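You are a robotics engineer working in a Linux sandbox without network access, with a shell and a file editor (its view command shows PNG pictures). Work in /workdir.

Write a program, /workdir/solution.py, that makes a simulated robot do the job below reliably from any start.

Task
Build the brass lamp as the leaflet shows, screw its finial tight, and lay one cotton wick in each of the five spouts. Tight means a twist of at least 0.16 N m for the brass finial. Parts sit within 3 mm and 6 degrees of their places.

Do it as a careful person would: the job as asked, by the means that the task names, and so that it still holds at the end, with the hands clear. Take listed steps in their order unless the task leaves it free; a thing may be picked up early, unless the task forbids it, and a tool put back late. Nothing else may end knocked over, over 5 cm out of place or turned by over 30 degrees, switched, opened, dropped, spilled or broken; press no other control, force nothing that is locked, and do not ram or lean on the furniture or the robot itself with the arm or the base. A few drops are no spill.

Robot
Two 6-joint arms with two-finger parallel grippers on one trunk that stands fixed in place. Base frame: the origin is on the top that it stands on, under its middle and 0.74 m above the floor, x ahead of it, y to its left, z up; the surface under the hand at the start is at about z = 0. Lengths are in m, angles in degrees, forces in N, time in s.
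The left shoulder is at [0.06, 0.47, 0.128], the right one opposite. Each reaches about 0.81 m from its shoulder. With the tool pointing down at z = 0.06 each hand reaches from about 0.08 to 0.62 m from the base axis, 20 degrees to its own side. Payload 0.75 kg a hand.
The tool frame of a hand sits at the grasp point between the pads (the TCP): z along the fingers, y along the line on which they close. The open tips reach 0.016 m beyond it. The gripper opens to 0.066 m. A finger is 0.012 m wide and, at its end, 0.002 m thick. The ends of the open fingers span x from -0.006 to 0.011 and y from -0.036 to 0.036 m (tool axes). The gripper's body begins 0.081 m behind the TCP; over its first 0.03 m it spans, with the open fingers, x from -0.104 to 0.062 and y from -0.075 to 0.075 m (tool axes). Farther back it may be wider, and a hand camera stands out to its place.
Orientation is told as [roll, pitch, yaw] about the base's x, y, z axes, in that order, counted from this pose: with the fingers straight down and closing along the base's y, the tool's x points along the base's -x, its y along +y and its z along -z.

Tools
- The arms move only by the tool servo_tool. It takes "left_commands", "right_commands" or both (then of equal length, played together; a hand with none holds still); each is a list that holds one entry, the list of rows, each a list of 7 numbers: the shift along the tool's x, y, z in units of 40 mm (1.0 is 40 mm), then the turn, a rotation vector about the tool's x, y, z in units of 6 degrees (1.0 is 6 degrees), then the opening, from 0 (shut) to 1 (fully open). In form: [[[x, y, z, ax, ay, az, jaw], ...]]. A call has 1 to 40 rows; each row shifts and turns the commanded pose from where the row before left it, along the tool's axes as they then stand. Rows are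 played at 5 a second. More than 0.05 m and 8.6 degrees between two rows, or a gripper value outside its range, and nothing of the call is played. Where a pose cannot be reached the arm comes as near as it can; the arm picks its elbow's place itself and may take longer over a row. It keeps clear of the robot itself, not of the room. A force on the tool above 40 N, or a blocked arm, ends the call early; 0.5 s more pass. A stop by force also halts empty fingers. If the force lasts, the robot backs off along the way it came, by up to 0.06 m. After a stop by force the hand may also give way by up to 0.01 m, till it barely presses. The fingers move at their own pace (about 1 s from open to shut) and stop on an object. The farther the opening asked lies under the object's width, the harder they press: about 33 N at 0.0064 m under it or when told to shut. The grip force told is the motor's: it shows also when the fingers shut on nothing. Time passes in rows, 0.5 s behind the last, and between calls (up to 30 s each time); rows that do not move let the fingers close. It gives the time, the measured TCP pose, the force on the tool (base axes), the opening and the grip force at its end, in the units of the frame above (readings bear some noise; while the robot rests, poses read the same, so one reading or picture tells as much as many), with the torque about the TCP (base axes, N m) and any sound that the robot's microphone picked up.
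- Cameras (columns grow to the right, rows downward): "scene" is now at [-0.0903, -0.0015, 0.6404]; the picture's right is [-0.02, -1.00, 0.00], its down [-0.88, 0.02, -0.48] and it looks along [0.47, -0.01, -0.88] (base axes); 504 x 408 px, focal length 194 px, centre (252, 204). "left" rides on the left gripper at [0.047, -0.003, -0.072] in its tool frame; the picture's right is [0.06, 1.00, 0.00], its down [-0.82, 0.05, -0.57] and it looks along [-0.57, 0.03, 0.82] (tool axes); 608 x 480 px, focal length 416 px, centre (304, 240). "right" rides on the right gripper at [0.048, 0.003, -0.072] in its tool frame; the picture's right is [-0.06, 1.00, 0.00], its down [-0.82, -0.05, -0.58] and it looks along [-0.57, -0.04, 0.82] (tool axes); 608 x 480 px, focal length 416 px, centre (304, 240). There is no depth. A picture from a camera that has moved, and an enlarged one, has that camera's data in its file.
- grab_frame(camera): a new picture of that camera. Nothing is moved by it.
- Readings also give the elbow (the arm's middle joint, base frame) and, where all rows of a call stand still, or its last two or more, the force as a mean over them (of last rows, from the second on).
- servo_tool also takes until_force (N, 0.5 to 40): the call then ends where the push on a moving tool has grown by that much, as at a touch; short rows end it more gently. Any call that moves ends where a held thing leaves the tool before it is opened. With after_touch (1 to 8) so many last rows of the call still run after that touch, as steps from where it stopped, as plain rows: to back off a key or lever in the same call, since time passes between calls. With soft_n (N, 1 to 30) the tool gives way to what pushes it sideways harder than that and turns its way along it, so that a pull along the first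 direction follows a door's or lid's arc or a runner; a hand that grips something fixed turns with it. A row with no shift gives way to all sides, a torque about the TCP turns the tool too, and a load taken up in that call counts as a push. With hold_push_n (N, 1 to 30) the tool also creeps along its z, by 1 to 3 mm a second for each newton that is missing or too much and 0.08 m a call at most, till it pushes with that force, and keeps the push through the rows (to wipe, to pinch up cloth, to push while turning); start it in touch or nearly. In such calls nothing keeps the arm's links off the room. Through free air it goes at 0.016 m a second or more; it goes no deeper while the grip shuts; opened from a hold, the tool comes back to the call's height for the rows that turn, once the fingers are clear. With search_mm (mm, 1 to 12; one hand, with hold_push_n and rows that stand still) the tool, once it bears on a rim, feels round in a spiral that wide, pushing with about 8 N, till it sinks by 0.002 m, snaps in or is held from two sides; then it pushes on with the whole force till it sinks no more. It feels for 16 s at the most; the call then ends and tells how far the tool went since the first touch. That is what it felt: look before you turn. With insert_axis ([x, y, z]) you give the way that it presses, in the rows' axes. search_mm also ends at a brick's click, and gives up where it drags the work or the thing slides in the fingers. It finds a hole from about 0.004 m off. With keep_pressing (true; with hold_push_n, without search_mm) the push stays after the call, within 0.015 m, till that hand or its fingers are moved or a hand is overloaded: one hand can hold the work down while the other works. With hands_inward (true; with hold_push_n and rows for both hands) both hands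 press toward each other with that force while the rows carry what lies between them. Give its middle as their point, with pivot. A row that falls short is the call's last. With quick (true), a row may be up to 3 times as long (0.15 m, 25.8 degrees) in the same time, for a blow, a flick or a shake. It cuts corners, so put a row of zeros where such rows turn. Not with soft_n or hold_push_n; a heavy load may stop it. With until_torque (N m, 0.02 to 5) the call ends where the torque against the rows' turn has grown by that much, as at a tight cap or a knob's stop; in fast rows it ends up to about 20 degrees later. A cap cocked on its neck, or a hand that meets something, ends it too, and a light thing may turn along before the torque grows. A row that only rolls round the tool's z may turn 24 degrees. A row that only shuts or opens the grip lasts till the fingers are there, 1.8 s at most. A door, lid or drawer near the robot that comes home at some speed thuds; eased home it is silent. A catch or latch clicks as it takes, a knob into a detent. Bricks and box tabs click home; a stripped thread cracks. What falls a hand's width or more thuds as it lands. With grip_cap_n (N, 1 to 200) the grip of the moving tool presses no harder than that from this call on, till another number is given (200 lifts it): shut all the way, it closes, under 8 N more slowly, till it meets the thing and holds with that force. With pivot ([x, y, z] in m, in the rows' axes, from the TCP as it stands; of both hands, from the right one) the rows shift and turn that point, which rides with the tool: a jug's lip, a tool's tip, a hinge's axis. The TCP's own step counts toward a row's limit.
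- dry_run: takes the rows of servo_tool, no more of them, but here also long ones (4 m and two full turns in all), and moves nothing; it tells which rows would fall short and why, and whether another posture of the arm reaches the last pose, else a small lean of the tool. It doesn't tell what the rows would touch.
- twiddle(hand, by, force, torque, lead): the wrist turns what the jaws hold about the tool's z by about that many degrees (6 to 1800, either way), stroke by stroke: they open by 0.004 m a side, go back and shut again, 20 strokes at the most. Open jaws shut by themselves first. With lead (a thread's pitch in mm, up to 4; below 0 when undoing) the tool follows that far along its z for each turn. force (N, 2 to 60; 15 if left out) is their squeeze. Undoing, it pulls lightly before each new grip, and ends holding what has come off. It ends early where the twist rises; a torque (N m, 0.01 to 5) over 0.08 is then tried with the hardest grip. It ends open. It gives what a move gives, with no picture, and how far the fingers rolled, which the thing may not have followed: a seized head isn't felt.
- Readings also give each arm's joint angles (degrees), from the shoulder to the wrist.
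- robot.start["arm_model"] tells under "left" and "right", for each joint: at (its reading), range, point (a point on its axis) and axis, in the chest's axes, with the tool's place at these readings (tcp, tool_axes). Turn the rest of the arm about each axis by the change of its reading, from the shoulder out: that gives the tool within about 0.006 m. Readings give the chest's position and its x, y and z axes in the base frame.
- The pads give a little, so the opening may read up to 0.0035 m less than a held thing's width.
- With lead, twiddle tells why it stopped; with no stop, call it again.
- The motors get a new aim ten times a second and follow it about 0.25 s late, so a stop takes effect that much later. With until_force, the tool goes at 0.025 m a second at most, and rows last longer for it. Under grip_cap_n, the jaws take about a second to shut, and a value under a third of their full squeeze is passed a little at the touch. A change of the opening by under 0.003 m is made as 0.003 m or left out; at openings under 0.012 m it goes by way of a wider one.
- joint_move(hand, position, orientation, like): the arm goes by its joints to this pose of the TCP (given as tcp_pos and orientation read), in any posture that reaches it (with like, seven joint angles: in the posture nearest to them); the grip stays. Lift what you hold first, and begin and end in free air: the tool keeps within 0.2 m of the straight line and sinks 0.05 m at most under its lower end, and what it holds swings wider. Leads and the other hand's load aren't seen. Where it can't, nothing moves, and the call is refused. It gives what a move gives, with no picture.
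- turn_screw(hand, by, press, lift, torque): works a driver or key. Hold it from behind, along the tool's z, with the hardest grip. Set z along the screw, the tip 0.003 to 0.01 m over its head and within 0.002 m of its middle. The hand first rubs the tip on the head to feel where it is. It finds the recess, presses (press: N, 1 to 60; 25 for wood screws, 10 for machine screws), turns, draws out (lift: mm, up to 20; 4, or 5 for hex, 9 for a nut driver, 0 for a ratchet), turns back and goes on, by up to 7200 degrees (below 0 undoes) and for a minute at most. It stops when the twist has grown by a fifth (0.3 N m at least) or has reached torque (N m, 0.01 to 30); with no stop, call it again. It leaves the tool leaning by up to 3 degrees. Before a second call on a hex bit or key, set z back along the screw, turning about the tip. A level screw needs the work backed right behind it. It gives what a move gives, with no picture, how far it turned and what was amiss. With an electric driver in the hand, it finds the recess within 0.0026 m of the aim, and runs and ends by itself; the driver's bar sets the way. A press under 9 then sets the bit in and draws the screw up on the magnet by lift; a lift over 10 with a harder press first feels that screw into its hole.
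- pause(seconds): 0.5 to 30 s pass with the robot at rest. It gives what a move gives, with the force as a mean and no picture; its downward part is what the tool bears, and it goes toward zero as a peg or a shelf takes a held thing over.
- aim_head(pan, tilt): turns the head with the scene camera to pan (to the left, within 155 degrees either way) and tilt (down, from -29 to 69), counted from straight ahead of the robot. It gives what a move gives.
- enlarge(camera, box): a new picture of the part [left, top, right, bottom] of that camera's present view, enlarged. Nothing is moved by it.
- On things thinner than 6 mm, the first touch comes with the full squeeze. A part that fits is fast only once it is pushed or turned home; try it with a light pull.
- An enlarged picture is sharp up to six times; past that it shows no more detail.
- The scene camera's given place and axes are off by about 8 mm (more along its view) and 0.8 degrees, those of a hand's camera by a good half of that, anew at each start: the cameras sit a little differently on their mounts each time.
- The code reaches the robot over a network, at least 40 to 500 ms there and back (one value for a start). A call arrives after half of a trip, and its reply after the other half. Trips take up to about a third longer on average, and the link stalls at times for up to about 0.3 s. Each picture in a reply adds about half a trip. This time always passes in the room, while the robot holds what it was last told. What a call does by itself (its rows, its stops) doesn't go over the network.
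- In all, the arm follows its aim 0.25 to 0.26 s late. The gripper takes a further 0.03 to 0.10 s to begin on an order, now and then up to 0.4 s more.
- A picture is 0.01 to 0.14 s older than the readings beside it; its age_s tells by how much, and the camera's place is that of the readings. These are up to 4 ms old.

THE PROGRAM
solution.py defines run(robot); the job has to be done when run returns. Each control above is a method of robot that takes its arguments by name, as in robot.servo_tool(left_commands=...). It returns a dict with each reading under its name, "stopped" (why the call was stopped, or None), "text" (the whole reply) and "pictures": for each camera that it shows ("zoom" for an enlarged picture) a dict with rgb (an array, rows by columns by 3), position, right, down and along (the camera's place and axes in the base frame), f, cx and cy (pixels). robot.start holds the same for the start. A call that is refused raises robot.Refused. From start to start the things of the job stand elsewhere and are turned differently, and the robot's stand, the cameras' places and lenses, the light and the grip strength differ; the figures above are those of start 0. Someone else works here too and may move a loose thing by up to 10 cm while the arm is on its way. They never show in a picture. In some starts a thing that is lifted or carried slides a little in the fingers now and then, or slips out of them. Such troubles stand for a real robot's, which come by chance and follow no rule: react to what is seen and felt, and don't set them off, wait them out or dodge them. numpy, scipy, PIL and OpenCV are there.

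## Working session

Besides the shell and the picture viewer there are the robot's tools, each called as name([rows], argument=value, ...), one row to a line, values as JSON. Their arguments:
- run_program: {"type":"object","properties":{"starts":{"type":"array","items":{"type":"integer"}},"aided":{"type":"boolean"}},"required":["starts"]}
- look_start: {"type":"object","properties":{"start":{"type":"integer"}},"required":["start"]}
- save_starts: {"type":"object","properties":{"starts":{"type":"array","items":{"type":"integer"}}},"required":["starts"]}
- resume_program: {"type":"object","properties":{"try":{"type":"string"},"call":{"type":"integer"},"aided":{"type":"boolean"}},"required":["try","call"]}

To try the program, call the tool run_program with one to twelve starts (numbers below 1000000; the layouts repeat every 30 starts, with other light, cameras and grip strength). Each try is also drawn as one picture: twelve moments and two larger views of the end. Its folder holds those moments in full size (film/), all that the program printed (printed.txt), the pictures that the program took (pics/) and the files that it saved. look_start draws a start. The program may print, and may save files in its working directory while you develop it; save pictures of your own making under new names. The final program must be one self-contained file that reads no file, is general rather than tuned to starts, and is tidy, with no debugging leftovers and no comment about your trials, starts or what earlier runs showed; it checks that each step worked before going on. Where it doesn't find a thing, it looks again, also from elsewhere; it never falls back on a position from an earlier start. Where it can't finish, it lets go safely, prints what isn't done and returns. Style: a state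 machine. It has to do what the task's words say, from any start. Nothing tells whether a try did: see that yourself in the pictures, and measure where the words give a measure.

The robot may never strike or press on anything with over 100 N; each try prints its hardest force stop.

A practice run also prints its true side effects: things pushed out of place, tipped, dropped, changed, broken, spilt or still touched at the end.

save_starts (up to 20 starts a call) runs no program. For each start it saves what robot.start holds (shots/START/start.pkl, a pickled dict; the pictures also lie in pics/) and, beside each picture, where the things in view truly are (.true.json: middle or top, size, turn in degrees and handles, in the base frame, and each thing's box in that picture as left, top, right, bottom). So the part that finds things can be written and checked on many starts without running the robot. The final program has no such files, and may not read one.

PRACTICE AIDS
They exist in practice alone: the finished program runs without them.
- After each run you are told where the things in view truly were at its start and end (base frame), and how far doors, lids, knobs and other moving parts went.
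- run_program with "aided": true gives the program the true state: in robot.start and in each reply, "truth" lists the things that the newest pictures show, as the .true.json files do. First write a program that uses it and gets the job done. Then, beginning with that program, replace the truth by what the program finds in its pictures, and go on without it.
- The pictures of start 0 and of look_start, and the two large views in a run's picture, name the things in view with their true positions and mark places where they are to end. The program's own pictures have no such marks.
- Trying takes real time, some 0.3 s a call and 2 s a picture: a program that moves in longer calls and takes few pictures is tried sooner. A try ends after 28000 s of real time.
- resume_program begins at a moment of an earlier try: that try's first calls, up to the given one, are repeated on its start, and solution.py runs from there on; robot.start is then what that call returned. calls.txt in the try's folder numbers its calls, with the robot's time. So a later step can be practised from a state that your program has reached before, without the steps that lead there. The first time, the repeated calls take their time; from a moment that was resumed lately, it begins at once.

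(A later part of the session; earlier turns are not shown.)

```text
truly, at the end (base frame, m): brass lamp foot middle [0.278, 0.077, 0.12], turned 90.0 degrees; brass bell piece middle [0.278, 0.078, 0.06], turned -9.0 degrees; brass large collar middle [0.278, 0.078, 0.082], turned -54.0 degrees; brass vase piece middle [0.279, 0.077, 0.109], turned 130.0 degrees; brass top sleeve middle [0.278, 0.077, 0.209], turned -36.0 degrees; brass oil dish middle [0.281, 0.076, 0.2], turned -26.0 degrees; cotton wick middle [0.31, 0.109, 0.208], turned 47.0 degrees; cotton wick middle [0.258, 0.119, 0.208], turned -61.0 degrees; cotton wick middle [0.319, 0.059, 0.208], turned -26.0 degrees; cotton wick middle [0.232, 0.071, 0.208], turned 9.0 degrees; cotton wick middle [0.271, 0.034, 0.208], turned -98.0 degrees; brass finial middle [0.278, 0.077, 0.249], turned 101.0 degrees; orange t-shirt middle [0.53, -0.351, 0.036], its own corners (two of the hem, then the upper outer ends) [[0.609, -0.347, 0.005], [0.537, -0.355, 0.005], [0.481, -0.253, 0.005], [0.585, -0.428, 0.005]], the middle of its top edge [0.446, -0.328, 0.009], 20% lying open; laundry tub middle [0.533, -0.342, 0.035], turned -90.0 degrees; shallow tiffin tin middle [0.282, -0.622, 0.023], turned 90.0 degrees; shallow tiffin tin middle [0.137, -0.622, 0.023], turned 90.0 degrees
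3] foot again 0.84 64 [ 0.07 -0.07 -0.19]
[459   953] dish from the head [0.34 0.33 0.33 0.38 0.45 0.48 0.69 0.5  0.49 0.4  0.31 0.33] [ 0.1  -0.2  -0.76] [ 0.33 -0.11 -0.02]
[459   953] STATE choose
[459   953] plan wick lay_wick right 4.60 tilt 65.00 goal [ -2.97 -19.78 203.9 ] [  59.   14.  116.   20.   67. -135.] [ 67.  32.  47.   2.  87. -16.]
[459   953] STATE pick
[461   964] close look [-5.59  0.11  0.  ] 179.89
[463   968]      settle [ 0.14 -0.74 -0.07]
[464   970] closed 6.00 6.40 24.80
[465   972] STATE lay_wick
[467   977] dish 0.65 100 [-1.24 -0.71  0.82] [ 0.09 -0.25  0.62] [0.46 1.96 0.  ]
[467   977] held wick 0.58 7 [-0.06 -0.    1.54]
[468   980]      settle [-0.44 -0.33  1.45]
[469   981]      settle [-0.54 -0.76  1.42]
[470   983]      settle [-0.11 -0.45 -1.03]
[473   986] STATE choose
[473   986] STATE inspect
[476   996] dish 0.94 283 [ 0.05  0.26 -0.82] [ 0.09 -0.25 -0.04] [ 0.04 -0.01  0.16]
[476   996]   wick score 0.92
[476   996]   wick score 0.90
[476   996]   wick score 0.83
[476   996]   wick score 0.81
[476   996]   wick score 0.79
[476   996]   wick off [-0.16 -1.41 -0.66] 0.35
[476   996]   wick off [-0.13 -1.86  0.21] 0.20
[476   996]   wick off [0.01 0.   1.01] 0.20
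[476   996]   wick off [-0.16  1.3   0.05] 0.35
[476   996]   wick off [-0.    0.88  5.31] 0.20
[476   996] STATE choose
[476   996] plan wick lay_wick left 3.28 tilt 90.00 goal [ -2.97 -19.78 203.9 ] [-60.  20.  65.  -9.  88.  37.] [-60.  19.  66.  -9.  88.  37.]
[476   996] STATE pick
[478  1003] dish 0.96 114 [ 0.38  0.6  -0.95] [ 0.3  -0.29  0.12] [ 0.04 -0.01  0.16]
[480  1007]      settle [-0.13 -0.07 -0.17]
[481  1009] closed 6.00 6.40 24.30
[482  1011] STATE lay_wick
[484  1012] dish 0.90 108 [0.09 0.35 0.42] [ 0.33 -0.27  0.18] [ 0.42  0.46 -1.09]
[484  1012] held wick 0.00 7 [0. 0. 0.]
[485  1015]      settle [0.16 0.62 1.01]
[486  1017]      settle [-0.22  0.6   0.23]
[489  1020] STATE choose
[489  1020] STATE inspect
[491  1024] dish 0.93 284 [-0.52 -0.24  0.49] [ 0.04 -0.24 -0.03] [ 0.55  0.67 -0.96]
[491  1024]   wick score 0.92
[491  1024]   wick score 0.90
[491  1024]   wick score 0.84
[491  1024]   wick score 0.84
[491  1024]   wick score 0.83
[491  1024]   wick off [-0.17 -1.71 -0.25] 0.35
[491  1024]   wick off [-0.02 -1.55  0.83] 1.49
[491  1024]   wick off [-0.16  1.3   0.05] 0.35
[491  1024]   wick off [-0.16 -0.18 -1.25] 0.35
[491  1024]   wick off [0.01 0.   1.01] 0.20
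[491  1024] STATE finish
The lamp is built.
[492  1032] STATE end

start 56: the program ran to its end; ended at 817 s after 457 calls; force stops 0; side effects: none; picture: runs/018_start56/film.png
truly, at the start (base frame, m): brass lamp foot middle [0.377, 0.078, 0.12], turned 90.0 degrees; brass bell piece middle [0.48, 0.353, 0.028], turned 174.0 degrees; brass large collar middle [0.204, 0.192, 0.015], turned -59.0 degrees; brass vase piece middle [0.42, 0.217, 0.035], turned 38.0 degrees; brass small collar middle [0.276, 0.247, 0.018], turned 83.0 degrees; brass stem bead middle [0.352, 0.303, 0.022], turned 90.0 degrees; brass flared piece middle [0.24, 0.019, 0.025], turned -164.0 degrees; brass top sleeve middle [0.229, 0.122, 0.021], turned -152.0 degrees; brass oil dish middle [0.405, -0.106, 0.025], turned -80.0 degrees; cotton wick middle [0.267, -0.027, 0.023], turned 0.0 degrees; cotton wick middle [0.267, -0.062, 0.023], turned 0.0 degrees; cotton wick middle [0.267, -0.097, 0.023], turned 0.0 degrees; cotton wick middle [0.267, -0.132, 0.023], turned 0.0 degrees; cotton wick middle [0.267, -0.167, 0.023], turned 0.0 degrees; brass finial middle [0.187, -0.057, 0.012], turned -10.0 degrees; red work board middle [0.352, 0.078, 0.01], turned -90.0 degrees
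truly, at the end (base frame, m): brass lamp foot middle [0.378, 0.077, 0.12], turned 90.0 degrees; brass bell piece middle [0.378, 0.076, 0.06], turned 166.0 degrees; brass large collar middle [0.377, 0.076, 0.081], turned -12.0 degrees; brass vase piece middle [0.378, 0.076, 0.109], turned 18.0 degrees; brass small collar middle [0.378, 0.076, 0.137], turned 55.0 degrees; brass top sleeve middle [0.378, 0.076, 0.209], turned -144.0 degrees; brass oil dish middle [0.377, 0.072, 0.2], turned -98.0 degrees; cotton wick middle [0.408, 0.108, 0.208], turned 46.0 degrees; cotton wick middle [0.356, 0.116, 0.208], turned -61.0 degrees; cotton wick middle [0.42, 0.057, 0.208], turned -25.0 degrees; cotton wick middle [0.334, 0.067, 0.208], turned 10.0 degrees; cotton wick middle [0.371, 0.029, 0.209], turned -98.0 degrees; brass finial middle [0.378, 0.077, 0.249], turned -14.0 degrees; orange t-shirt middle [0.63, -0.351, 0.036], its own corners (two of the hem, then the upper outer ends) [[0.709, -0.346, 0.005], [0.637, -0.355, 0.005], [0.581, -0.253, 0.005], [0.685, -0.428, 0.005]], the middle of its top edge [0.546, -0.328, 0.009], 20% lying open; laundry tub middle [0.633, -0.342, 0.035], turned -90.0 degrees; red work board middle [0.352, 0.078, 0.01], turned -90.0 degrees
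]
[410   732] closed 6.10 6.40 16.80
[411   734] STATE lay_wick
[413   739] dish 0.89 109 [ 0.29 -0.17 -1.21] [ 0.05  0.27 -0.07] [ 0.58 -1.31  0.07]
[413   739] held wick 0.49 7 [-0.12  0.    4.02]
[414   741]      settle [-0.22  0.13  1.58]
[415   742]      settle [0.1  0.44 2.51]
[416   744]      settle [ 0.01 -0.15  0.63]
[419   746] STATE choose
[419   746] plan wick lay_wick left 5.27 tilt 80.00 goal [-19.69  -3.53 203.9 ] [-72.  47.  56.   2.  52. -73.] [-55.  25.  55.  -2.  97. -63.]
[419   746] STATE pick
[421   752] close look [ -0.43 -34.62   0.  ] 0.27
[421   752] close look [-0.59  0.14  0.  ] 0.35
[423   755]      settle [-1.37  0.44 -0.85]
[424   756]      settle [ 0.51  0.55 -0.31]
[425   759] closed 5.70 6.40 17.50
[426   760] STATE lay_wick
[428   765] dish 0.57 138 [-0.08  0.53  0.59] [ 0.05 -0.16 -0.18] [ 0.94 -1.55 -1.35]
[428   765] held wick 0.47 14 [ 0.17  0.   -0.74]
[429   767]      settle [-0.09 -0.33  1.79]
[430   768]      settle [ 0.15 -0.08  1.39]
[431   770]      settle [-0.34  0.6   1.07]
[432   771]      settle [-0.22  0.15  0.71]
[435   774] STATE choose
[435   774] plan wick lay_wick left 8.26 tilt 95.00 goal [ -2.72 -19.81 203.9 ] [-71.  49.  55.  -8.  44. -66.] [-50.  28.  53. -13.  86.  49.]
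[435   774] STATE pick
[437   779] close look [-1.41  1.07  0.  ] 179.72
[439   782]      settle [ 0.02 -0.31 -0.2 ]
[440   785] closed 5.50 6.40 16.80
[441   786] STATE lay_wick
[443   792] dish 0.94 101 [-0.1  -0.59  0.11] [ 0.51 -0.2   0.08] [ 0.79 -0.89 -0.9 ]
[443   792] held wick 0.00 7 [0. 0. 0.]
[444   794]      settle [-0.11  0.41  1.98]
[445   795]      settle [-0.11  0.01 -0.87]
[446   796]      settle [-0.72  0.19  2.5 ]
[447   798]      settle [-0.59  0.09  2.05]
[448   799]      settle [-0.47 -0.14  2.09]
[449   800]      settle [-0.01 -0.16  1.98]
[450   801]      settle [ 0.07 -0.29  1.96]
[451   802]      settle [ 0.05 -0.13  1.94]
[454   805] STATE choose
[454   805] STATE inspect
[456   809] dish 0.93 285 [-0.32  0.24 -0.16] [ 0.08 -0.68  0.08] [ 0.67 -1.67 -1.21]
[456   809]   wick score 0.93
[456   809]   wick score 0.89
[456   809]   wick score 0.77
[456   809]   wick score 0.70
[456   809]   wick score 0.69
[456   809]   wick off [-0.16  0.98 -0.45] 0.35
[456   809]   wick off [-0.17  2.    0.02] 0.35
[456   809]   wick off [-0.24 -0.52 -1.88] 1.52
[456   809]   wick off [ 0.   -0.5   0.97] 1.49
[456   809]   wick off [-0.16  1.   -0.36] 1.52
[456   809] STATE finish
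The lamp is built.
[457   817] STATE end

start 58: the program ran to its end; ended at 1084 s after 538 calls; force stops 0; side effects: none; picture: runs/018_start58/film.png
truly, at the start (base frame, m): brass lamp foot middle [0.277, 0.028, 0.12], turned 90.0 degrees; brass bell piece middle [0.337, 0.253, 0.028], turned 90.0 degrees; brass large collar middle [0.118, 0.165, 0.018], turned -130.0 degrees; brass vase piece middle [0.367, 0.183, 0.035], turned 41.0 degrees; brass small collar middle [0.137, 0.25, 0.018], turned 81.0 degrees; brass stem bead middle [0.238, 0.28, 0.022], turned 23.0 degrees; brass flared piece middle [0.202, 0.149, 0.025], turned 116.0 degrees; brass top sleeve middle [0.179, 0.029, 0.021], turned 21.0 degrees; brass oil dish middle [0.305, -0.156, 0.025], turned -80.0 degrees; cotton wick middle [0.167, -0.147, 0.023], turned 0.0 degrees; cotton wick middle [0.167, -0.182, 0.023], turned 0.0 degrees; cotton wick middle [0.167, -0.217, 0.023], turned 0.0 degrees; brass finial middle [0.13, 0.033, 0.024], turned -69.0 degrees; red work board middle [0.252, 0.028, 0.01], turned -90.0 degrees; brass lamp leaflet middle [0.526, 0.017, 0.133], turned -92.0 degrees; orange t-shirt middle [0.53, -0.401, 0.036], its own corners (two of the hem, then the upper outer ends) [[0.609, -0.397, 0.005], [0.537, -0.405, 0.005], [0.481, -0.303, 0.005], [0.585, -0.478, 0.005]], the middle of its top edge [0.446, -0.378, 0.009], 20% lying open
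truly, at the end (base frame, m): brass lamp foot middle [0.277, 0.026, 0.12], turned 90.0 degrees; brass bell piece middle [0.277, 0.027, 0.06], turned 46.0 degrees; brass large collar middle [0.277, 0.027, 0.081], turned -125.0 degrees; brass vase piece middle [0.277, 0.026, 0.109], turned 10.0 degrees; brass top sleeve middle [0.277, 0.026, 0.209], turned 19.0 degrees; brass oil dish middle [0.282, 0.025, 0.2], turned -26.0 degrees; cotton wick middle [0.309, 0.059, 0.208], turned 46.0 degrees; cotton wick middle [0.255, 0.066, 0.208], turned -64.0 degrees; cotton wick middle [0.32, 0.005, 0.208], turned -26.0 degrees; cotton wick middle [0.232, 0.018, 0.208], turned -170.0 degrees; cotton wick middle [0.27, -0.018, 0.208], turned -98.0 degrees; brass finial middle [0.277, 0.026, 0.249], turned 22.0 degrees; orange t-shirt middle [0.53, -0.401, 0.036], its own corners (two of the hem, then the upper outer ends) [[0.609, -0.397, 0.005], [0.537, -0.405, 0.005], [0.481, -0.303, 0.005], [0.585, -0.478, 0.005]], the middle of its top edge [0.446, -0.378, 0.009], 20% lying open; laundry tub middle [0.533, -0.392, 0.035], turned -90.0 degrees; shallow tiffin tin middle [0.282, -0.672, 0.023], turned 90.0 degrees; shallow tiffin tin middle [0.137, -0.672, 0.023], turned 90.0 degrees
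.  86. -40.] [-64.  26.  56.   7.  86. -41.]
[498  1007] STATE pick
[500  1015] dish 0.90 118 [ 0.19  0.06 -1.02] [-0.03  0.08 -0.08] [ 0.54 -0.06  0.75]
[502  1019]      settle [ 1.14  0.76 -1.71]
[503  1021]      settle [ 0.85  0.07 -1.47]
[504  1022]      settle [-0.38 -0.35  1.42]
[505  1023] closed 6.20 6.40 15.40
[506  1025] STATE lay_wick
[508  1026] dish 0.86 106 [ 0.14 -0.05 -0.22] [-0.06 -0.11 -0.06] [ 0.74 -0.04 -0.31]
[508  1026] held wick 0.30 7 [-0.34 -0.01 10.99]
[509  1029]      settle [0.94 0.29 1.35]
[510  1030]      settle [ 0.5  -0.08  1.01]
[511  1032]      settle [ 0.01 -0.48 -0.8 ]
[514  1035] STATE choose
[514  1035] STATE inspect
[517  1042] dish 0.91 290 [-0.3  -0.01  0.12] [ 0.08 -0.47 -0.27] [ 0.81 -0.12 -0.43]
[517  1042]   wick score 0.90
[517  1042]   wick score 0.88
[517  1042]   wick score 0.86
[517  1042]   wick score 0.76
[517  1042]   wick score 0.71
[517  1042]   wick off [0.01 1.5  1.01] 0.20
[517  1042]   wick off [-0.16  0.39 -0.59] 0.35
[517  1042]   wick off [-0.16  2.09 -0.62] 1.52
[517  1042]   wick off [ 0.   -2.11  0.95] 1.49
[517  1042]   wick off [-0.16 -1.38 -1.11] 0.35
[517  1042] STATE choose
[517  1042] plan wick lay_wick left 2.76 tilt 95.00 goal [ -2.69 -19.82 203.9 ] [-63.  26.  57. -10.  84.  30.] [-63.  26.  56. -11.  85.  32.]
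[517  1042] STATE pick
[519  1049] dish 0.96 108 [-0.12  0.2   0.11] [ 0.12 -0.27 -0.04] [ 0.81 -0.12 -0.43]
[521  1053]      settle [-0.04  0.74  0.71]
[522  1054] closed 6.20 6.40 13.90
[523  1056] STATE lay_wick
[525  1057] dish 0.93 103 [0.18 0.2  0.71] [ 0.31 -0.27  0.05] [ 0.56  0.05 -0.45]
[525  1057] held wick 0.01 7 [-0.   -0.    0.16]
[526  1060]      settle [1.09 0.46 1.7 ]
[527  1061]      settle [-1.54 -0.15 -0.68]
[528  1062]      settle [ 0.56 -0.35  1.71]
[529  1064]      settle [ 0.51 -0.22 -1.17]
[530  1065]      settle [0.31 1.48 1.09]
[531  1066]      settle [-1.1   0.35  0.11]
[534  1069] STATE choose
[534  1069] STATE inspect
[537  1076] dish 0.92 288 [-0.14 -0.26 -0.28] [ 0.07 -0.48 -0.22] [ 0.69  0.13 -0.02]
[537  1076]   wick score 0.90
[537  1076]   wick score 0.87
[537  1076]   wick score 0.85
[537  1076]   wick score 0.84
[537  1076]   wick score 0.72
[537  1076]   wick off [0.01 1.5  1.01] 0.20
[537  1076]   wick off [-0.16  0.39 -0.59] 0.35
[537  1076]   wick off [-0.16 -1.45 -0.3 ] 0.35
[537  1076]   wick off [-0.16  1.94 -0.14] 1.52
[537  1076]   wick off [-0.04 -1.31  0.7 ] 0.20
[537  1076] STATE finish
The lamp is built.
[538  1084] STATE end

start 59: the program ran to its end; ended at 906 s after 457 calls; force stops 0; side effects: none; picture: runs/018_start59/film.png
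truly, at the start (base frame, m): brass lamp foot middle [0.277, -0.022, 0.12], turned 90.0 degrees; brass bell piece middle [0.313, 0.229, 0.028], turned 113.0 degrees; brass large collar middle [0.101, 0.086, 0.013], turned -23.0 degrees; brass vase piece middle [0.363, 0.1, 0.035], turned 167.0 degrees; brass small collar middle [0.171, 0.232, 0.018], turned 41.0 degrees; brass stem bead middle [0.238, 0.245, 0.022], turned -143.0 degrees; brass flared piece middle [0.252, 0.116, 0.025], turned 90.0 degrees; brass top sleeve middle [0.123, -0.081, 0.021], turned -45.0 degrees; brass oil dish middle [0.315, -0.183, 0.025], turned 0.0 degrees; cotton wick middle [0.167, -0.127, 0.023], turned 0.0 degrees; cotton wick middle [0.167, -0.162, 0.023], turned 0.0 degrees; cotton wick middle [0.167, -0.197, 0.023], turned 0.0 degrees; cotton wick middle [0.167, -0.232, 0.023], turned 0.0 degrees; cotton wick middle [0.167, -0.267, 0.023], turned 0.0 degrees; brass finial middle [0.065, -0.167, 0.012], turned -175.0 degrees; brass lamp leaflet middle [0.522, -0.004, 0.133], turned -88.0 degrees
truly, at the end (base frame, m): brass lamp foot middle [0.277, -0.023, 0.12], turned 90.0 degrees; brass bell piece middle [0.276, -0.022, 0.06], turned 51.0 degrees; brass large collar middle [0.277, -0.022, 0.081], turned 17.0 degrees; brass vase piece middle [0.277, -0.023, 0.109], turned 127.0 degrees; brass top sleeve middle [0.277, -0.022, 0.209], turned -66.0 degrees; brass oil dish middle [0.281, -0.021, 0.2], turned 24.0 degrees; cotton wick middle [0.272, 0.021, 0.208], turned -84.0 degrees; cotton wick middle [0.32, -0.004, 0.208], turned 24.0 degrees; cotton wick middle [0.233, -0.012, 0.208], turned -12.0 degrees; cotton wick middle [0.309, -0.057, 0.208], turned -48.0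 degrees; cotton wick middle [0.255, -0.063, 0.208], turned -120.0 degrees; brass finial middle [0.277, -0.023, 0.249], turned -99.0 degrees; orange t-shirt middle [0.53, -0.451, 0.036], its own corners (two of the hem, then the upper outer ends) [[0.609, -0.447, 0.005], [0.537, -0.455, 0.005], [0.481, -0.353, 0.005], [0.585, -0.528, 0.005]], the middle of its top edge [0.446, -0.428, 0.009], 20% lying open; laundry tub middle [0.533, -0.442, 0.035], turned -90.0 degrees; door lever middle [0.672, 0.711, 0.281], turned to -0.0 degrees (shut 0.0, open 40.0); shallow tiffin tin middle [0.282, -0.722, 0.023], turned 90.0 degrees
truly, parts that move: door lever turns from 0 (shut) to 40 (open) degrees: -0 at the start, -0 to -0 on the way, -0 at the end
3.]
[408   796] STATE pick
[410   805] close look [  4.33 -35.74   0.  ] 0.49
[410   805] close look [-0.19 -0.44  0.  ] 0.14
[412   809]      settle [-0.58 -0.43 -0.79]
[413   811] closed 6.30 6.40 17.60
[414   813] STATE lay_wick
[416   817] dish 0.75 109 [ 0.35  0.23 -0.27] [-0.01 -0.48  0.17] [ 0.49 -1.4   0.97]
[416   817] held wick 0.46 14 [ 0.    0.   -0.81]
[417   820]      settle [ 0.13 -0.21  0.45]
[418   821]      settle [-0.66  0.19  1.75]
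[419   822]      settle [-0.61  0.2   0.04]
[422   827] STATE choose
[422   827] plan wick lay_wick right 1.50 tilt 80.00 goal [ 13.36 -14.88 203.9 ] [ 59.  -1. 133.  11.  55.  50.] [ 59.  27.  54.   0. 100. 105.]
[422   827] STATE pick
[424   834] close look [-0.33 -0.62  0.  ] 179.94
[426   838]      settle [-0.02 -1.56 -0.72]
[427   839]      settle [-1.03 -0.57 -1.15]
[428   840]      settle [0.54 1.75 1.05]
[429   842]      settle [-0.2  -0.56 -0.45]
[430   844] closed 6.10 6.40 26.70
[431   845] STATE lay_wick
[433   849] dish 0.74 103 [-0.24 -0.19  0.44] [-0.1  -0.25  0.14] [ 0.65 -1.3   0.32]
[433   849] held wick 0.46 14 [-0.1  -0.   -0.41]
[434   852]      settle [-1.1   0.04  1.51]
[435   854]      settle [ 0.23 -0.34  1.81]
[436   855]      settle [ 0.36 -1.17 -1.09]
[437   856]      settle [ 0.45 -0.38 -0.19]
[440   861] STATE choose
[440   861] plan wick lay_wick right 1.73 tilt 80.00 goal [-10.02 -17.31 203.9 ] [  56.   -7.  139.   11.   54. -133.] [64. 21. 63.  0. 96.  2.]
[440   861] STATE pick
[442   869] close look [-0.6   0.06  0.  ] 179.83
[444   874]      settle [-0.38 -0.22 -0.19]
[445   876] closed 6.30 6.40 17.40
[446   878] STATE lay_wick
[448   884] dish 0.73 140 [ 0.41  0.18 -0.25] [ 0.2  -0.08  0.32] [ 0.4  -1.37  0.96]
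[448   884] held wick 0.89 14 [-0.01  0.    0.39]
[449   886]      settle [ 0.55 -1.41  1.56]
[450   888]      settle [ 0.6   0.03 -0.24]
[451   889]      settle [-0.13 -0.57  0.56]
[454   892] STATE choose
[454   892] STATE inspect
[456   898] dish 0.94 285 [-0.44  0.52 -0.81] [ 0.3  -0.7   0.32] [ 1.01 -1.39  0.53]
[456   898]   wick score 0.94
[456   898]   wick score 0.87
[456   898]   wick score 0.84
[456   898]   wick score 0.79
[456   898]   wick score 0.58
[456   898]   wick off [-0.02 -0.04  0.81] 0.20
[456   898]   wick off [-0.08 -1.5   0.52] 0.20
[456   898]   wick off [-0.01  0.09  0.92] 0.20
[456   898]   wick off [-0.18  0.81 -1.57] 0.35
[456   898]   wick off [-0.08  0.21  0.52] 0.20
[456   898] STATE finish
The lamp is built.
[457   906] STATE end

start 79: the program ran to its end; ended at 1127 s after 590 calls; force stops 0; side effects: none; picture: runs/018_start79/film.png
truly, at the start (base frame, m): brass lamp foot middle [0.377, -0.022, 0.12], turned 90.0 degrees; brass bell piece middle [0.463, 0.247, 0.028], turned -154.0 degrees; brass large collar middle [0.223, 0.127, 0.018], turned 19.0 degrees; brass vase piece middle [0.475, 0.081, 0.035], turned 78.0 degrees; brass small collar middle [0.26, 0.249, 0.018], turned -101.0 degrees; brass stem bead middle [0.34, 0.238, 0.022], turned 9.0 degrees; brass flared piece middle [0.334, 0.114, 0.025], turned 66.0 degrees; brass top sleeve middle [0.214, 0.002, 0.021], turned -144.0 degrees; brass oil dish middle [0.405, -0.206, 0.025], turned -80.0 degrees; cotton wick middle [0.267, -0.127, 0.023], turned 0.0 degrees; cotton wick middle [0.267, -0.162, 0.023], turned 0.0 degrees; cotton wick middle [0.267, -0.197, 0.023], turned 0.0 degrees; cotton wick middle [0.267, -0.232, 0.023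], turned 0.0 degrees; cotton wick middle [0.267, -0.267, 0.023], turned 0.0 degrees; brass finial middle [0.234, -0.049, 0.024], turned -19.0 degrees; red work board middle [0.352, -0.022, 0.01], turned -90.0 degrees
truly, at the end (base frame, m): brass lamp foot middle [0.376, -0.026, 0.12], turned 91.0 degrees; brass bell piece middle [0.376, -0.025, 0.06], turned 162.0 degrees; brass large collar middle [0.377, -0.026, 0.081], turned -35.0 degrees; brass vase piece middle [0.376, -0.026, 0.109], turned 66.0 degrees; brass small collar middle [0.376, -0.026, 0.137], turned -29.0 degrees; brass top sleeve middle [0.376, -0.026, 0.209], turned -106.0 degrees; brass oil dish middle [0.378, -0.03, 0.2], turned -78.0 degrees; cotton wick middle [0.395, 0.016, 0.208], turned -115.0 degrees; cotton wick middle [0.422, -0.03, 0.208], turned -6.0 degrees; cotton wick middle [0.343, 0.006, 0.208], turned 138.0 degrees; cotton wick middle [0.387, -0.069, 0.208], turned -78.0 degrees; cotton wick middle [0.337, -0.05, 0.208], turned 29.0 degrees; brass finial middle [0.376, -0.026, 0.249], turned 150.0 degrees; orange t-shirt middle [0.63, -0.451, 0.036], its own corners (two of the hem, then the upper outer ends) [[0.709, -0.446, 0.005], [0.637, -0.455, 0.005], [0.581, -0.353, 0.005], [0.685, -0.528, 0.005]], the middle of its top edge [0.546, -0.428, 0.009], 20% lying open; laundry tub middle [0.633, -0.442, 0.035], turned -90.0 degrees; shallow tiffin tin middle [0.382, -0.722, 0.023], turned 90.0 degrees
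]      settle [-0.69 -1.04 -1.11]
[553  1058]      settle [1.21 1.37 1.38]
[554  1060]      settle [-0.28 -0.17 -1.43]
[555  1061] closed 6.10 6.40 18.70
[556  1063] STATE lay_wick
[558  1067] dish 0.49 149 [-0.59 -1.22  0.41] [0.5  0.05 0.45] [ 1.   -0.71  1.13]
[558  1067] held wick 0.65 14 [-0.16 -0.01 -0.37]
[559  1070]      settle [-1.89  1.17  2.58]
[560  1071]      settle [-0.91  0.05 -0.2 ]
[561  1072]      settle [-0.17  0.16  1.51]
[562  1074]      settle [-0.17 -0.04  1.61]
[563  1075]      settle [ 0.14 -0.16  0.48]
[566  1078] STATE choose
[566  1078] STATE inspect
[568  1084] dish 0.95 287 [0.88 0.98 0.01] [ 0.39 -0.41  0.49] [ 0.61 -2.42  1.37]
[568  1084]   wick score 0.91
[568  1084]   wick score 0.88
[568  1084]   wick score 0.85
[568  1084]   wick score 0.78
[568  1084]   wick score 0.77
[568  1084]   wick off [-0.16  0.31 -0.47] 0.35
[568  1084]   wick off [0.01 1.39 1.94] 1.49
[568  1084]   wick off [-0.16  0.82  0.03] 0.35
[568  1084]   wick off [-0.16 -0.31 -0.47] 0.35
[568  1084]   wick off [-0.08 -0.5   0.52] 0.20
[568  1084] STATE choose
[568  1084] plan wick lay_wick right 3.12 tilt 70.00 goal [-17.39  -9.87 203.9 ] [58. 24. 58. -3. 88. 23.] [58. 25. 57. -3. 88. 22.]
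[568  1084] STATE pick
[570  1091] dish 0.50 141 [-0.53  0.22 -0.17] [ 0.13 -0.08  0.4 ] [ 0.61 -2.42  1.37]
[572  1095]      settle [-0.36  0.12 -1.78]
[573  1097]      settle [-0.07 -1.34  2.14]
[574  1098]      settle [-0.33  1.41  1.17]
[575  1099]      settle [0.51 0.7  0.02]
[576  1100] closed 6.40 6.40 14.20
[577  1102] STATE lay_wick
[579  1104] dish 0.51 147 [-0.27  0.26  0.16] [ 0.04 -0.04  0.44] [ 0.22 -2.53  1.09]
[579  1104] held wick 0.71 14 [-0.46 -0.05 -1.73]
[580  1106]      settle [-0.62 -0.12  1.62]
[581  1108]      settle [-0.58 -0.39  1.12]
[582  1109]      settle [-0.4  -0.2  -1.24]
[583  1110]      settle [ 0.44 -0.63 -1.16]
[584  1112]      settle [ 0.44 -0.39 -0.28]
[587  1115] STATE choose
[587  1115] STATE inspect
[589  1120] dish 0.95 287 [1.26 1.3  0.04] [ 0.43 -0.43  0.52] [ 0.11 -2.59  1.2 ]
[589  1120]   wick score 0.91
[589  1120]   wick score 0.89
[589  1120]   wick score 0.84
[589  1120]   wick score 0.83
[589  1120]   wick score 0.74
[589  1120]   wick off [-0.16  0.31 -0.47] 0.35
[589  1120]   wick off [0.01 1.23 1.46] 1.49
[589  1120]   wick off [-0.16  0.82  0.03] 0.35
[589  1120]   wick off [-0.08 -1.    0.52] 0.20
[589  1120]   wick off [-0.16 -0.31 -0.47] 0.35
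[589  1120] STATE finish
The lamp is built.
[590  1127] STATE end

start 69: the program ran to its end; ended at 843 s after 503 calls; force stops 0; side effects: none; picture: runs/018_start69/film.png
truly, at the start (base frame, m): brass lamp foot middle [0.315, -0.039, 0.12], turned -93.0 degrees; brass bell piece middle [0.365, 0.209, 0.028], turned -147.0 degrees; brass large collar middle [0.168, 0.107, 0.018], turned 47.0 degrees; brass vase piece middle [0.373, 0.131, 0.035], turned 11.0 degrees; brass small collar middle [0.2, 0.241, 0.018], turned -97.0 degrees; brass stem bead middle [0.267, 0.171, 0.022], turned 54.0 degrees; brass flared piece middle [0.302, 0.116, 0.025], turned 90.0 degrees; brass top sleeve middle [0.174, 0.042, 0.021], turned -160.0 degrees; brass oil dish middle [0.355, -0.207, 0.025], turned -80.0 degrees; cotton wick middle [0.217, -0.267, 0.023], turned 0.0 degrees; brass finial middle [0.191, -0.074, 0.024], turned 166.0 degrees; red work board middle [0.302, -0.022, 0.01], turned -90.0 degrees; brass lamp leaflet middle [0.583, 0.018, 0.133], turned -90.0 degrees
truly, at the end (base frame, m): brass lamp foot middle [0.315, -0.039, 0.12], turned -93.0 degrees; brass bell piece middle [0.316, -0.039, 0.06], turned 179.0 degrees; brass large collar middle [0.315, -0.039, 0.081], turned 47.0 degrees; brass vase piece middle [0.316, -0.039, 0.109], turned -79.0 degrees; brass small collar middle [0.316, -0.039, 0.137], turned -154.0 degrees; brass stem bead middle [0.316, -0.039, 0.153], turned 3.0 degrees; brass top sleeve middle [0.315, -0.039, 0.209], turned 130.0 degrees; brass oil dish middle [0.319, -0.043, 0.2], turned -48.0 degrees; cotton wick middle [0.31, 0.005, 0.208], turned -84.0 degrees; cotton wick middle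 [0.357, -0.022, 0.208], turned -157.0 degrees; cotton wick middle [0.27, -0.03, 0.208], turned -12.0 degrees; cotton wick middle [0.346, -0.073, 0.208], turned -49.0 degrees; cotton wick middle [0.293, -0.079, 0.208], turned 60.0 degrees; brass finial middle [0.315, -0.039, 0.249], turned 80.0 degrees; orange t-shirt middle [0.58, -0.451, 0.036], its own corners (two of the hem, then the upper outer ends) [[0.659, -0.447, 0.005], [0.587, -0.455, 0.005], [0.531, -0.353, 0.005], [0.635, -0.528, 0.005]], the middle of its top edge [0.496, -0.428, 0.009], 20% lying open; laundry tub middle [0.583, -0.442, 0.035], turned -90.0 degrees
le [ 0.28 -0.52 -1.36]
[455   765]      settle [ 0.21 -0.09  0.86]
[456   767] closed 5.90 6.40 24.20
[457   768] STATE lay_wick
[459   772] dish 0.65 140 [ 0.4  -0.13  0.47] [-0.11 -0.22  0.22] [-0.18  0.37  0.8 ]
[459   772] held wick 0.91 14 [ 0.16 -0.    0.35]
[460   774]      settle [ 0.38 -0.59  1.23]
[461   776]      settle [-1.03  0.7   2.71]
[462   777]      settle [0.07 0.7  2.61]
[463   778]      settle [ 0.15  0.68 -1.61]
[464   779]      settle [-0.93  0.29 -1.49]
[465   780]      settle [-1.09  0.14  0.45]
[468   783] STATE choose
[468   783] plan wick lay_wick right 1.94 tilt 85.00 goal [ 13.32 -14.92 203.9 ] [ 53.   2. 128.   4.  56.  47.] [ 57.  21.  63.  -8.  90. 101.]
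[468   783] STATE pick
[470   787] close look [0.07 0.18 0.  ] 179.97
[472   790]      settle [-0.62 -0.2   0.52]
[473   792] closed 5.90 6.40 24.30
[474   793] STATE lay_wick
[476   798] dish 0.84 125 [-0.24  0.56 -0.26] [ 0.26 -0.2   0.42] [0.1  0.11 1.08]
[476   798] held wick 0.90 14 [-0.23  0.   -0.15]
[477   801]      settle [ 1.32 -0.38  4.57]
[478   802]      settle [1.19 0.48 0.25]
[479   803]      settle [-0.17 -0.77  2.26]
[480   804]      settle [-0.95  0.88 -1.12]
[481   806]      settle [0.05 0.3  0.63]
[484   808] STATE choose
[484   808] plan wick lay_wick right 1.48 tilt 80.00 goal [-10.08 -17.28 203.9 ] [ 56.  -7. 139. -13.  45.  62.] [59. 22. 61. -1. 99. -4.]
[484   808] STATE pick
[486   812] close look [-0.17  0.51  0.  ] 0.01
[488   816]      settle [-1.58 -0.28  0.01]
[489   817]      settle [-0.46 -0.94 -1.12]
[490   818]      settle [0.89 0.59 1.21]
[491   820] closed 6.20 6.40 16.30
[492   821] STATE lay_wick
[494   825] dish 0.74 149 [-0.08 -0.83  0.46] [ 0.05 -0.4  -0.05] [0.04 0.79 0.77]
[494   825] held wick 0.91 14 [ 0.01  0.   -0.3 ]
[495   827]      settle [ 0.89 -0.62  0.79]
[496   828]      settle [0.69 0.12 1.8 ]
[497   830]      settle [ 0.19 -0.08  0.7 ]
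[500   832] STATE choose
[500   832] STATE inspect
[502   838] dish 0.96 284 [ 0.35  0.12 -0.28] [ 0.34 -0.23  0.23] [-0.23 -0.03  1.04]
[502   838]   wick score 0.90
[502   838]   wick score 0.85
[502   838]   wick score 0.80
[502   838]   wick score 0.80
[502   838]   wick score 0.67
[502   838]   wick off [-0.16 -0.35 -0.13] 0.35
[502   838]   wick off [-0.16  1.49 -0.4 ] 0.35
[502   838]   wick off [-0.08 -0.49  0.52] 1.49
[502   838]   wick off [-0.16 -0.1  -0.18] 0.35
[502   838]   wick off [-0.16  0.96 -0.45] 2.98
[502   838] STATE finish
The lamp is built.
[503   843] STATE end

start 72: the program ran to its end; ended at 891 s after 508 calls; force stops 0; side effects: none; picture: runs/018_start72/film.png
truly, at the start (base frame, m): brass lamp foot middle [0.327, 0.028, 0.12], turned 90.0 degrees; brass bell piece middle [0.386, 0.23, 0.028], turned 46.0 degrees; brass large collar middle [0.212, 0.168, 0.018], turned 90.0 degrees; brass vase piece middle [0.419, 0.145, 0.035], turned 93.0 degrees; brass small collar middle [0.182, 0.284, 0.018], turned -34.0 degrees; brass stem bead middle [0.252, 0.228, 0.022], turned 31.0 degrees; brass flared piece middle [0.188, 0.006, 0.025], turned -44.0 degrees; brass top sleeve middle [0.167, 0.085, 0.021], turned 70.0 degrees; brass oil dish middle [0.355, -0.156, 0.025], turned -80.0 degrees; cotton wick middle [0.217, -0.077, 0.023], turned 0.0 degrees; cotton wick middle [0.217, -0.112, 0.023], turned 0.0 degrees; cotton wick middle [0.217, -0.147, 0.023], turned 0.0 degrees; cotton wick middle [0.217, -0.182, 0.023], turned 0.0 degrees; cotton wick middle [0.217, -0.217, 0.023], turned 0.0 degrees; brass finial middle [0.312, 0.129, 0.024], turned -155.0 degrees; red work board middle [0.302, 0.028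, 0.01], turned -90.0 degrees
truly, at the end (base frame, m): brass lamp foot middle [0.327, 0.028, 0.12], turned 90.0 degrees; brass bell piece middle [0.327, 0.028, 0.06], turned 21.0 degrees; brass large collar middle [0.327, 0.029, 0.081], turned 82.0 degrees; brass vase piece middle [0.327, 0.028, 0.109], turned 72.0 degrees; brass small collar middle [0.326, 0.029, 0.137], turned 4.0 degrees; brass top sleeve middle [0.327, 0.028, 0.209], turned 85.0 degrees; brass oil dish middle [0.328, 0.024, 0.2], turned -78.0 degrees; cotton wick middle [0.345, 0.071, 0.208], turned -114.0 degrees; cotton wick middle [0.372, 0.024, 0.208], turned -6.0 degrees; cotton wick middle [0.292, 0.06, 0.208], turned 138.0 degrees; cotton wick middle [0.336, -0.016, 0.208], turned 102.0 degrees; cotton wick middle [0.287, 0.006, 0.208], turned 29.0 degrees; brass finial middle [0.327, 0.028, 0.249], turned 102.0 degrees; orange t-shirt middle [0.58, -0.401, 0.036], its own corners (two of the hem, then the upper outer ends) [[0.659, -0.396, 0.005], [0.587, -0.405, 0.005], [0.531, -0.303, 0.005], [0.635, -0.478, 0.005]], the middle of its top edge [0.496, -0.378, 0.009], 20% lying open; laundry tub middle [0.583, -0.392, 0.035], turned -90.0 degrees; shallow tiffin tin middle [0.332, -0.672, 0.023], turned 90.0 degrees
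6.  30.  51.   1.  76. -71.]
[455   791] STATE pick
[457   796] close look [0.89 0.27 0.  ] 179.89
[459   799]      settle [-0.79  0.09  0.69]
[460   801] closed 6.00 6.40 24.90
[461   802] STATE lay_wick
[464   812] dish 0.67 89 [0.41 1.34 0.54] [-0.02 -0.13 -0.3 ] [-0.28 -1.6   0.  ]
[464   812] held wick 0.84 14 [ 0.13 -0.    0.21]
[465   815]      settle [-0.03 -0.19  1.69]
[466   816]      settle [-0.4  -0.64  2.49]
[467   817]      settle [-0.64 -0.23  2.2 ]
[468   818]      settle [-0.53 -0.04  1.81]
[469   820]      settle [-0.53  0.07  1.61]
[470   821]      settle [-0.28  0.06  1.49]
[473   823] STATE choose
[473   823] plan wick lay_wick right 3.56 tilt 75.00 goal [  3.95 -19.61 203.9 ] [ 71.   4. 126. -22.  45.  83.] [ 62.  31.  48.  -6.  90. -44.]
[473   823] STATE pick
[475   832] close look [ 0.71 -0.06  0.  ] 0.26
[477   835]      settle [-1.41 -0.73 -1.52]
[478   836]      settle [-0.46 -0.17 -0.26]
[479   838] closed 6.00 6.40 24.30
[480   839] STATE lay_wick
[482   844] dish 0.58 124 [ 0.3   0.24 -0.71] [-0.1  -0.74  0.1 ] [ 0.25 -0.07  0.46]
[482   844] held wick 0.75 14 [-0.42 -0.02 -0.35]
[483   846]      settle [ 1.39 -0.19  1.75]
[484   847]      settle [ 1.02 -0.13  1.94]
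[485   848]      settle [ 0.86 -0.06  1.84]
[486   850]      settle [ 0.76 -0.16  1.94]
[487   851]      settle [-0.01 -0.41 -0.19]
[490   853] STATE choose
[490   853] plan wick lay_wick right 3.28 tilt 75.00 goal [-17.43  -9.81 203.9 ] [ 68.  -1. 133. -22.  43.  81.] [63. 31. 48.  3. 91. 35.]
[490   853] STATE pick
[492   860] close look [0.79 0.11 0.  ] 0.18
[494   863]      settle [-0.07 -0.45 -0.53]
[495   865] closed 6.00 6.40 21.20
[496   866] STATE lay_wick
[498   870] dish 0.52 125 [ 0.03 -0.57  1.25] [ 0.27 -0.16  0.22] [ 0.36  0.22 -0.06]
[498   870] held wick 0.57 14 [-0.16 -0.01 -0.27]
[499   872]      settle [-0.19  0.19  0.31]
[500   874]      settle [ 0.66 -0.4   0.49]
[503   876] STATE choose
[503   876] STATE inspect
[506   884] dish 0.96 285 [0.7  0.57 0.27] [ 0.12 -0.39 -0.22] [ 0.52  0.52 -1.09]
[506   884]   wick score 0.85
[506   884]   wick score 0.85
[506   884]   wick score 0.72
[506   884]   wick score 0.70
[506   884]   wick score 0.66
[506   884]   wick off [-0.16  0.81  0.03] 1.52
[506   884]   wick off [-0.1   0.89  0.41] 1.49
[506   884]   wick off [-0.16  0.99  0.02] 1.52
[506   884]   wick off [-0.16 -0.97 -1.41] 1.52
[506   884]   wick off [-0.16 -0.65 -1.09] 1.52
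[506   884] STATE finish
The lamp is built.
[508   891] STATE end

start 61: the program ran to its end; ended at 1049 s after 494 calls; force stops 0; side effects: none; picture: runs/018_start61/film.png
truly, at the start (base frame, m): brass lamp foot middle [0.277, 0.078, 0.12], turned 90.0 degrees; brass bell piece middle [0.337, 0.351, 0.028], turned -149.0 degrees; brass large collar middle [0.104, 0.136, 0.014], turned -22.0 degrees; brass vase piece middle [0.315, 0.184, 0.035], turned 23.0 degrees; brass small collar middle [0.132, 0.298, 0.018], turned 164.0 degrees; brass stem bead middle [0.198, 0.318, 0.022], turned 23.0 degrees; brass flared piece middle [0.096, 0.049, 0.013], turned 139.0 degrees; brass top sleeve middle [0.155, 0.046, 0.021], turned 10.0 degrees; brass oil dish middle [0.305, -0.107, 0.025], turned -80.0 degrees; cotton wick middle [0.167, -0.027, 0.023], turned 0.0 degrees; cotton wick middle [0.167, -0.062, 0.023], turned 0.0 degrees; cotton wick middle [0.167, -0.097, 0.023], turned 0.0 degrees; cotton wick middle [0.167, -0.132, 0.023], turned 0.0 degrees; cotton wick middle [0.167, -0.167, 0.023], turned 0.0 degrees; brass finial middle [0.26, 0.229, 0.024], turned 106.0 degrees; red work board middle [0.252, 0.078, 0.01], turned -90.0 degrees
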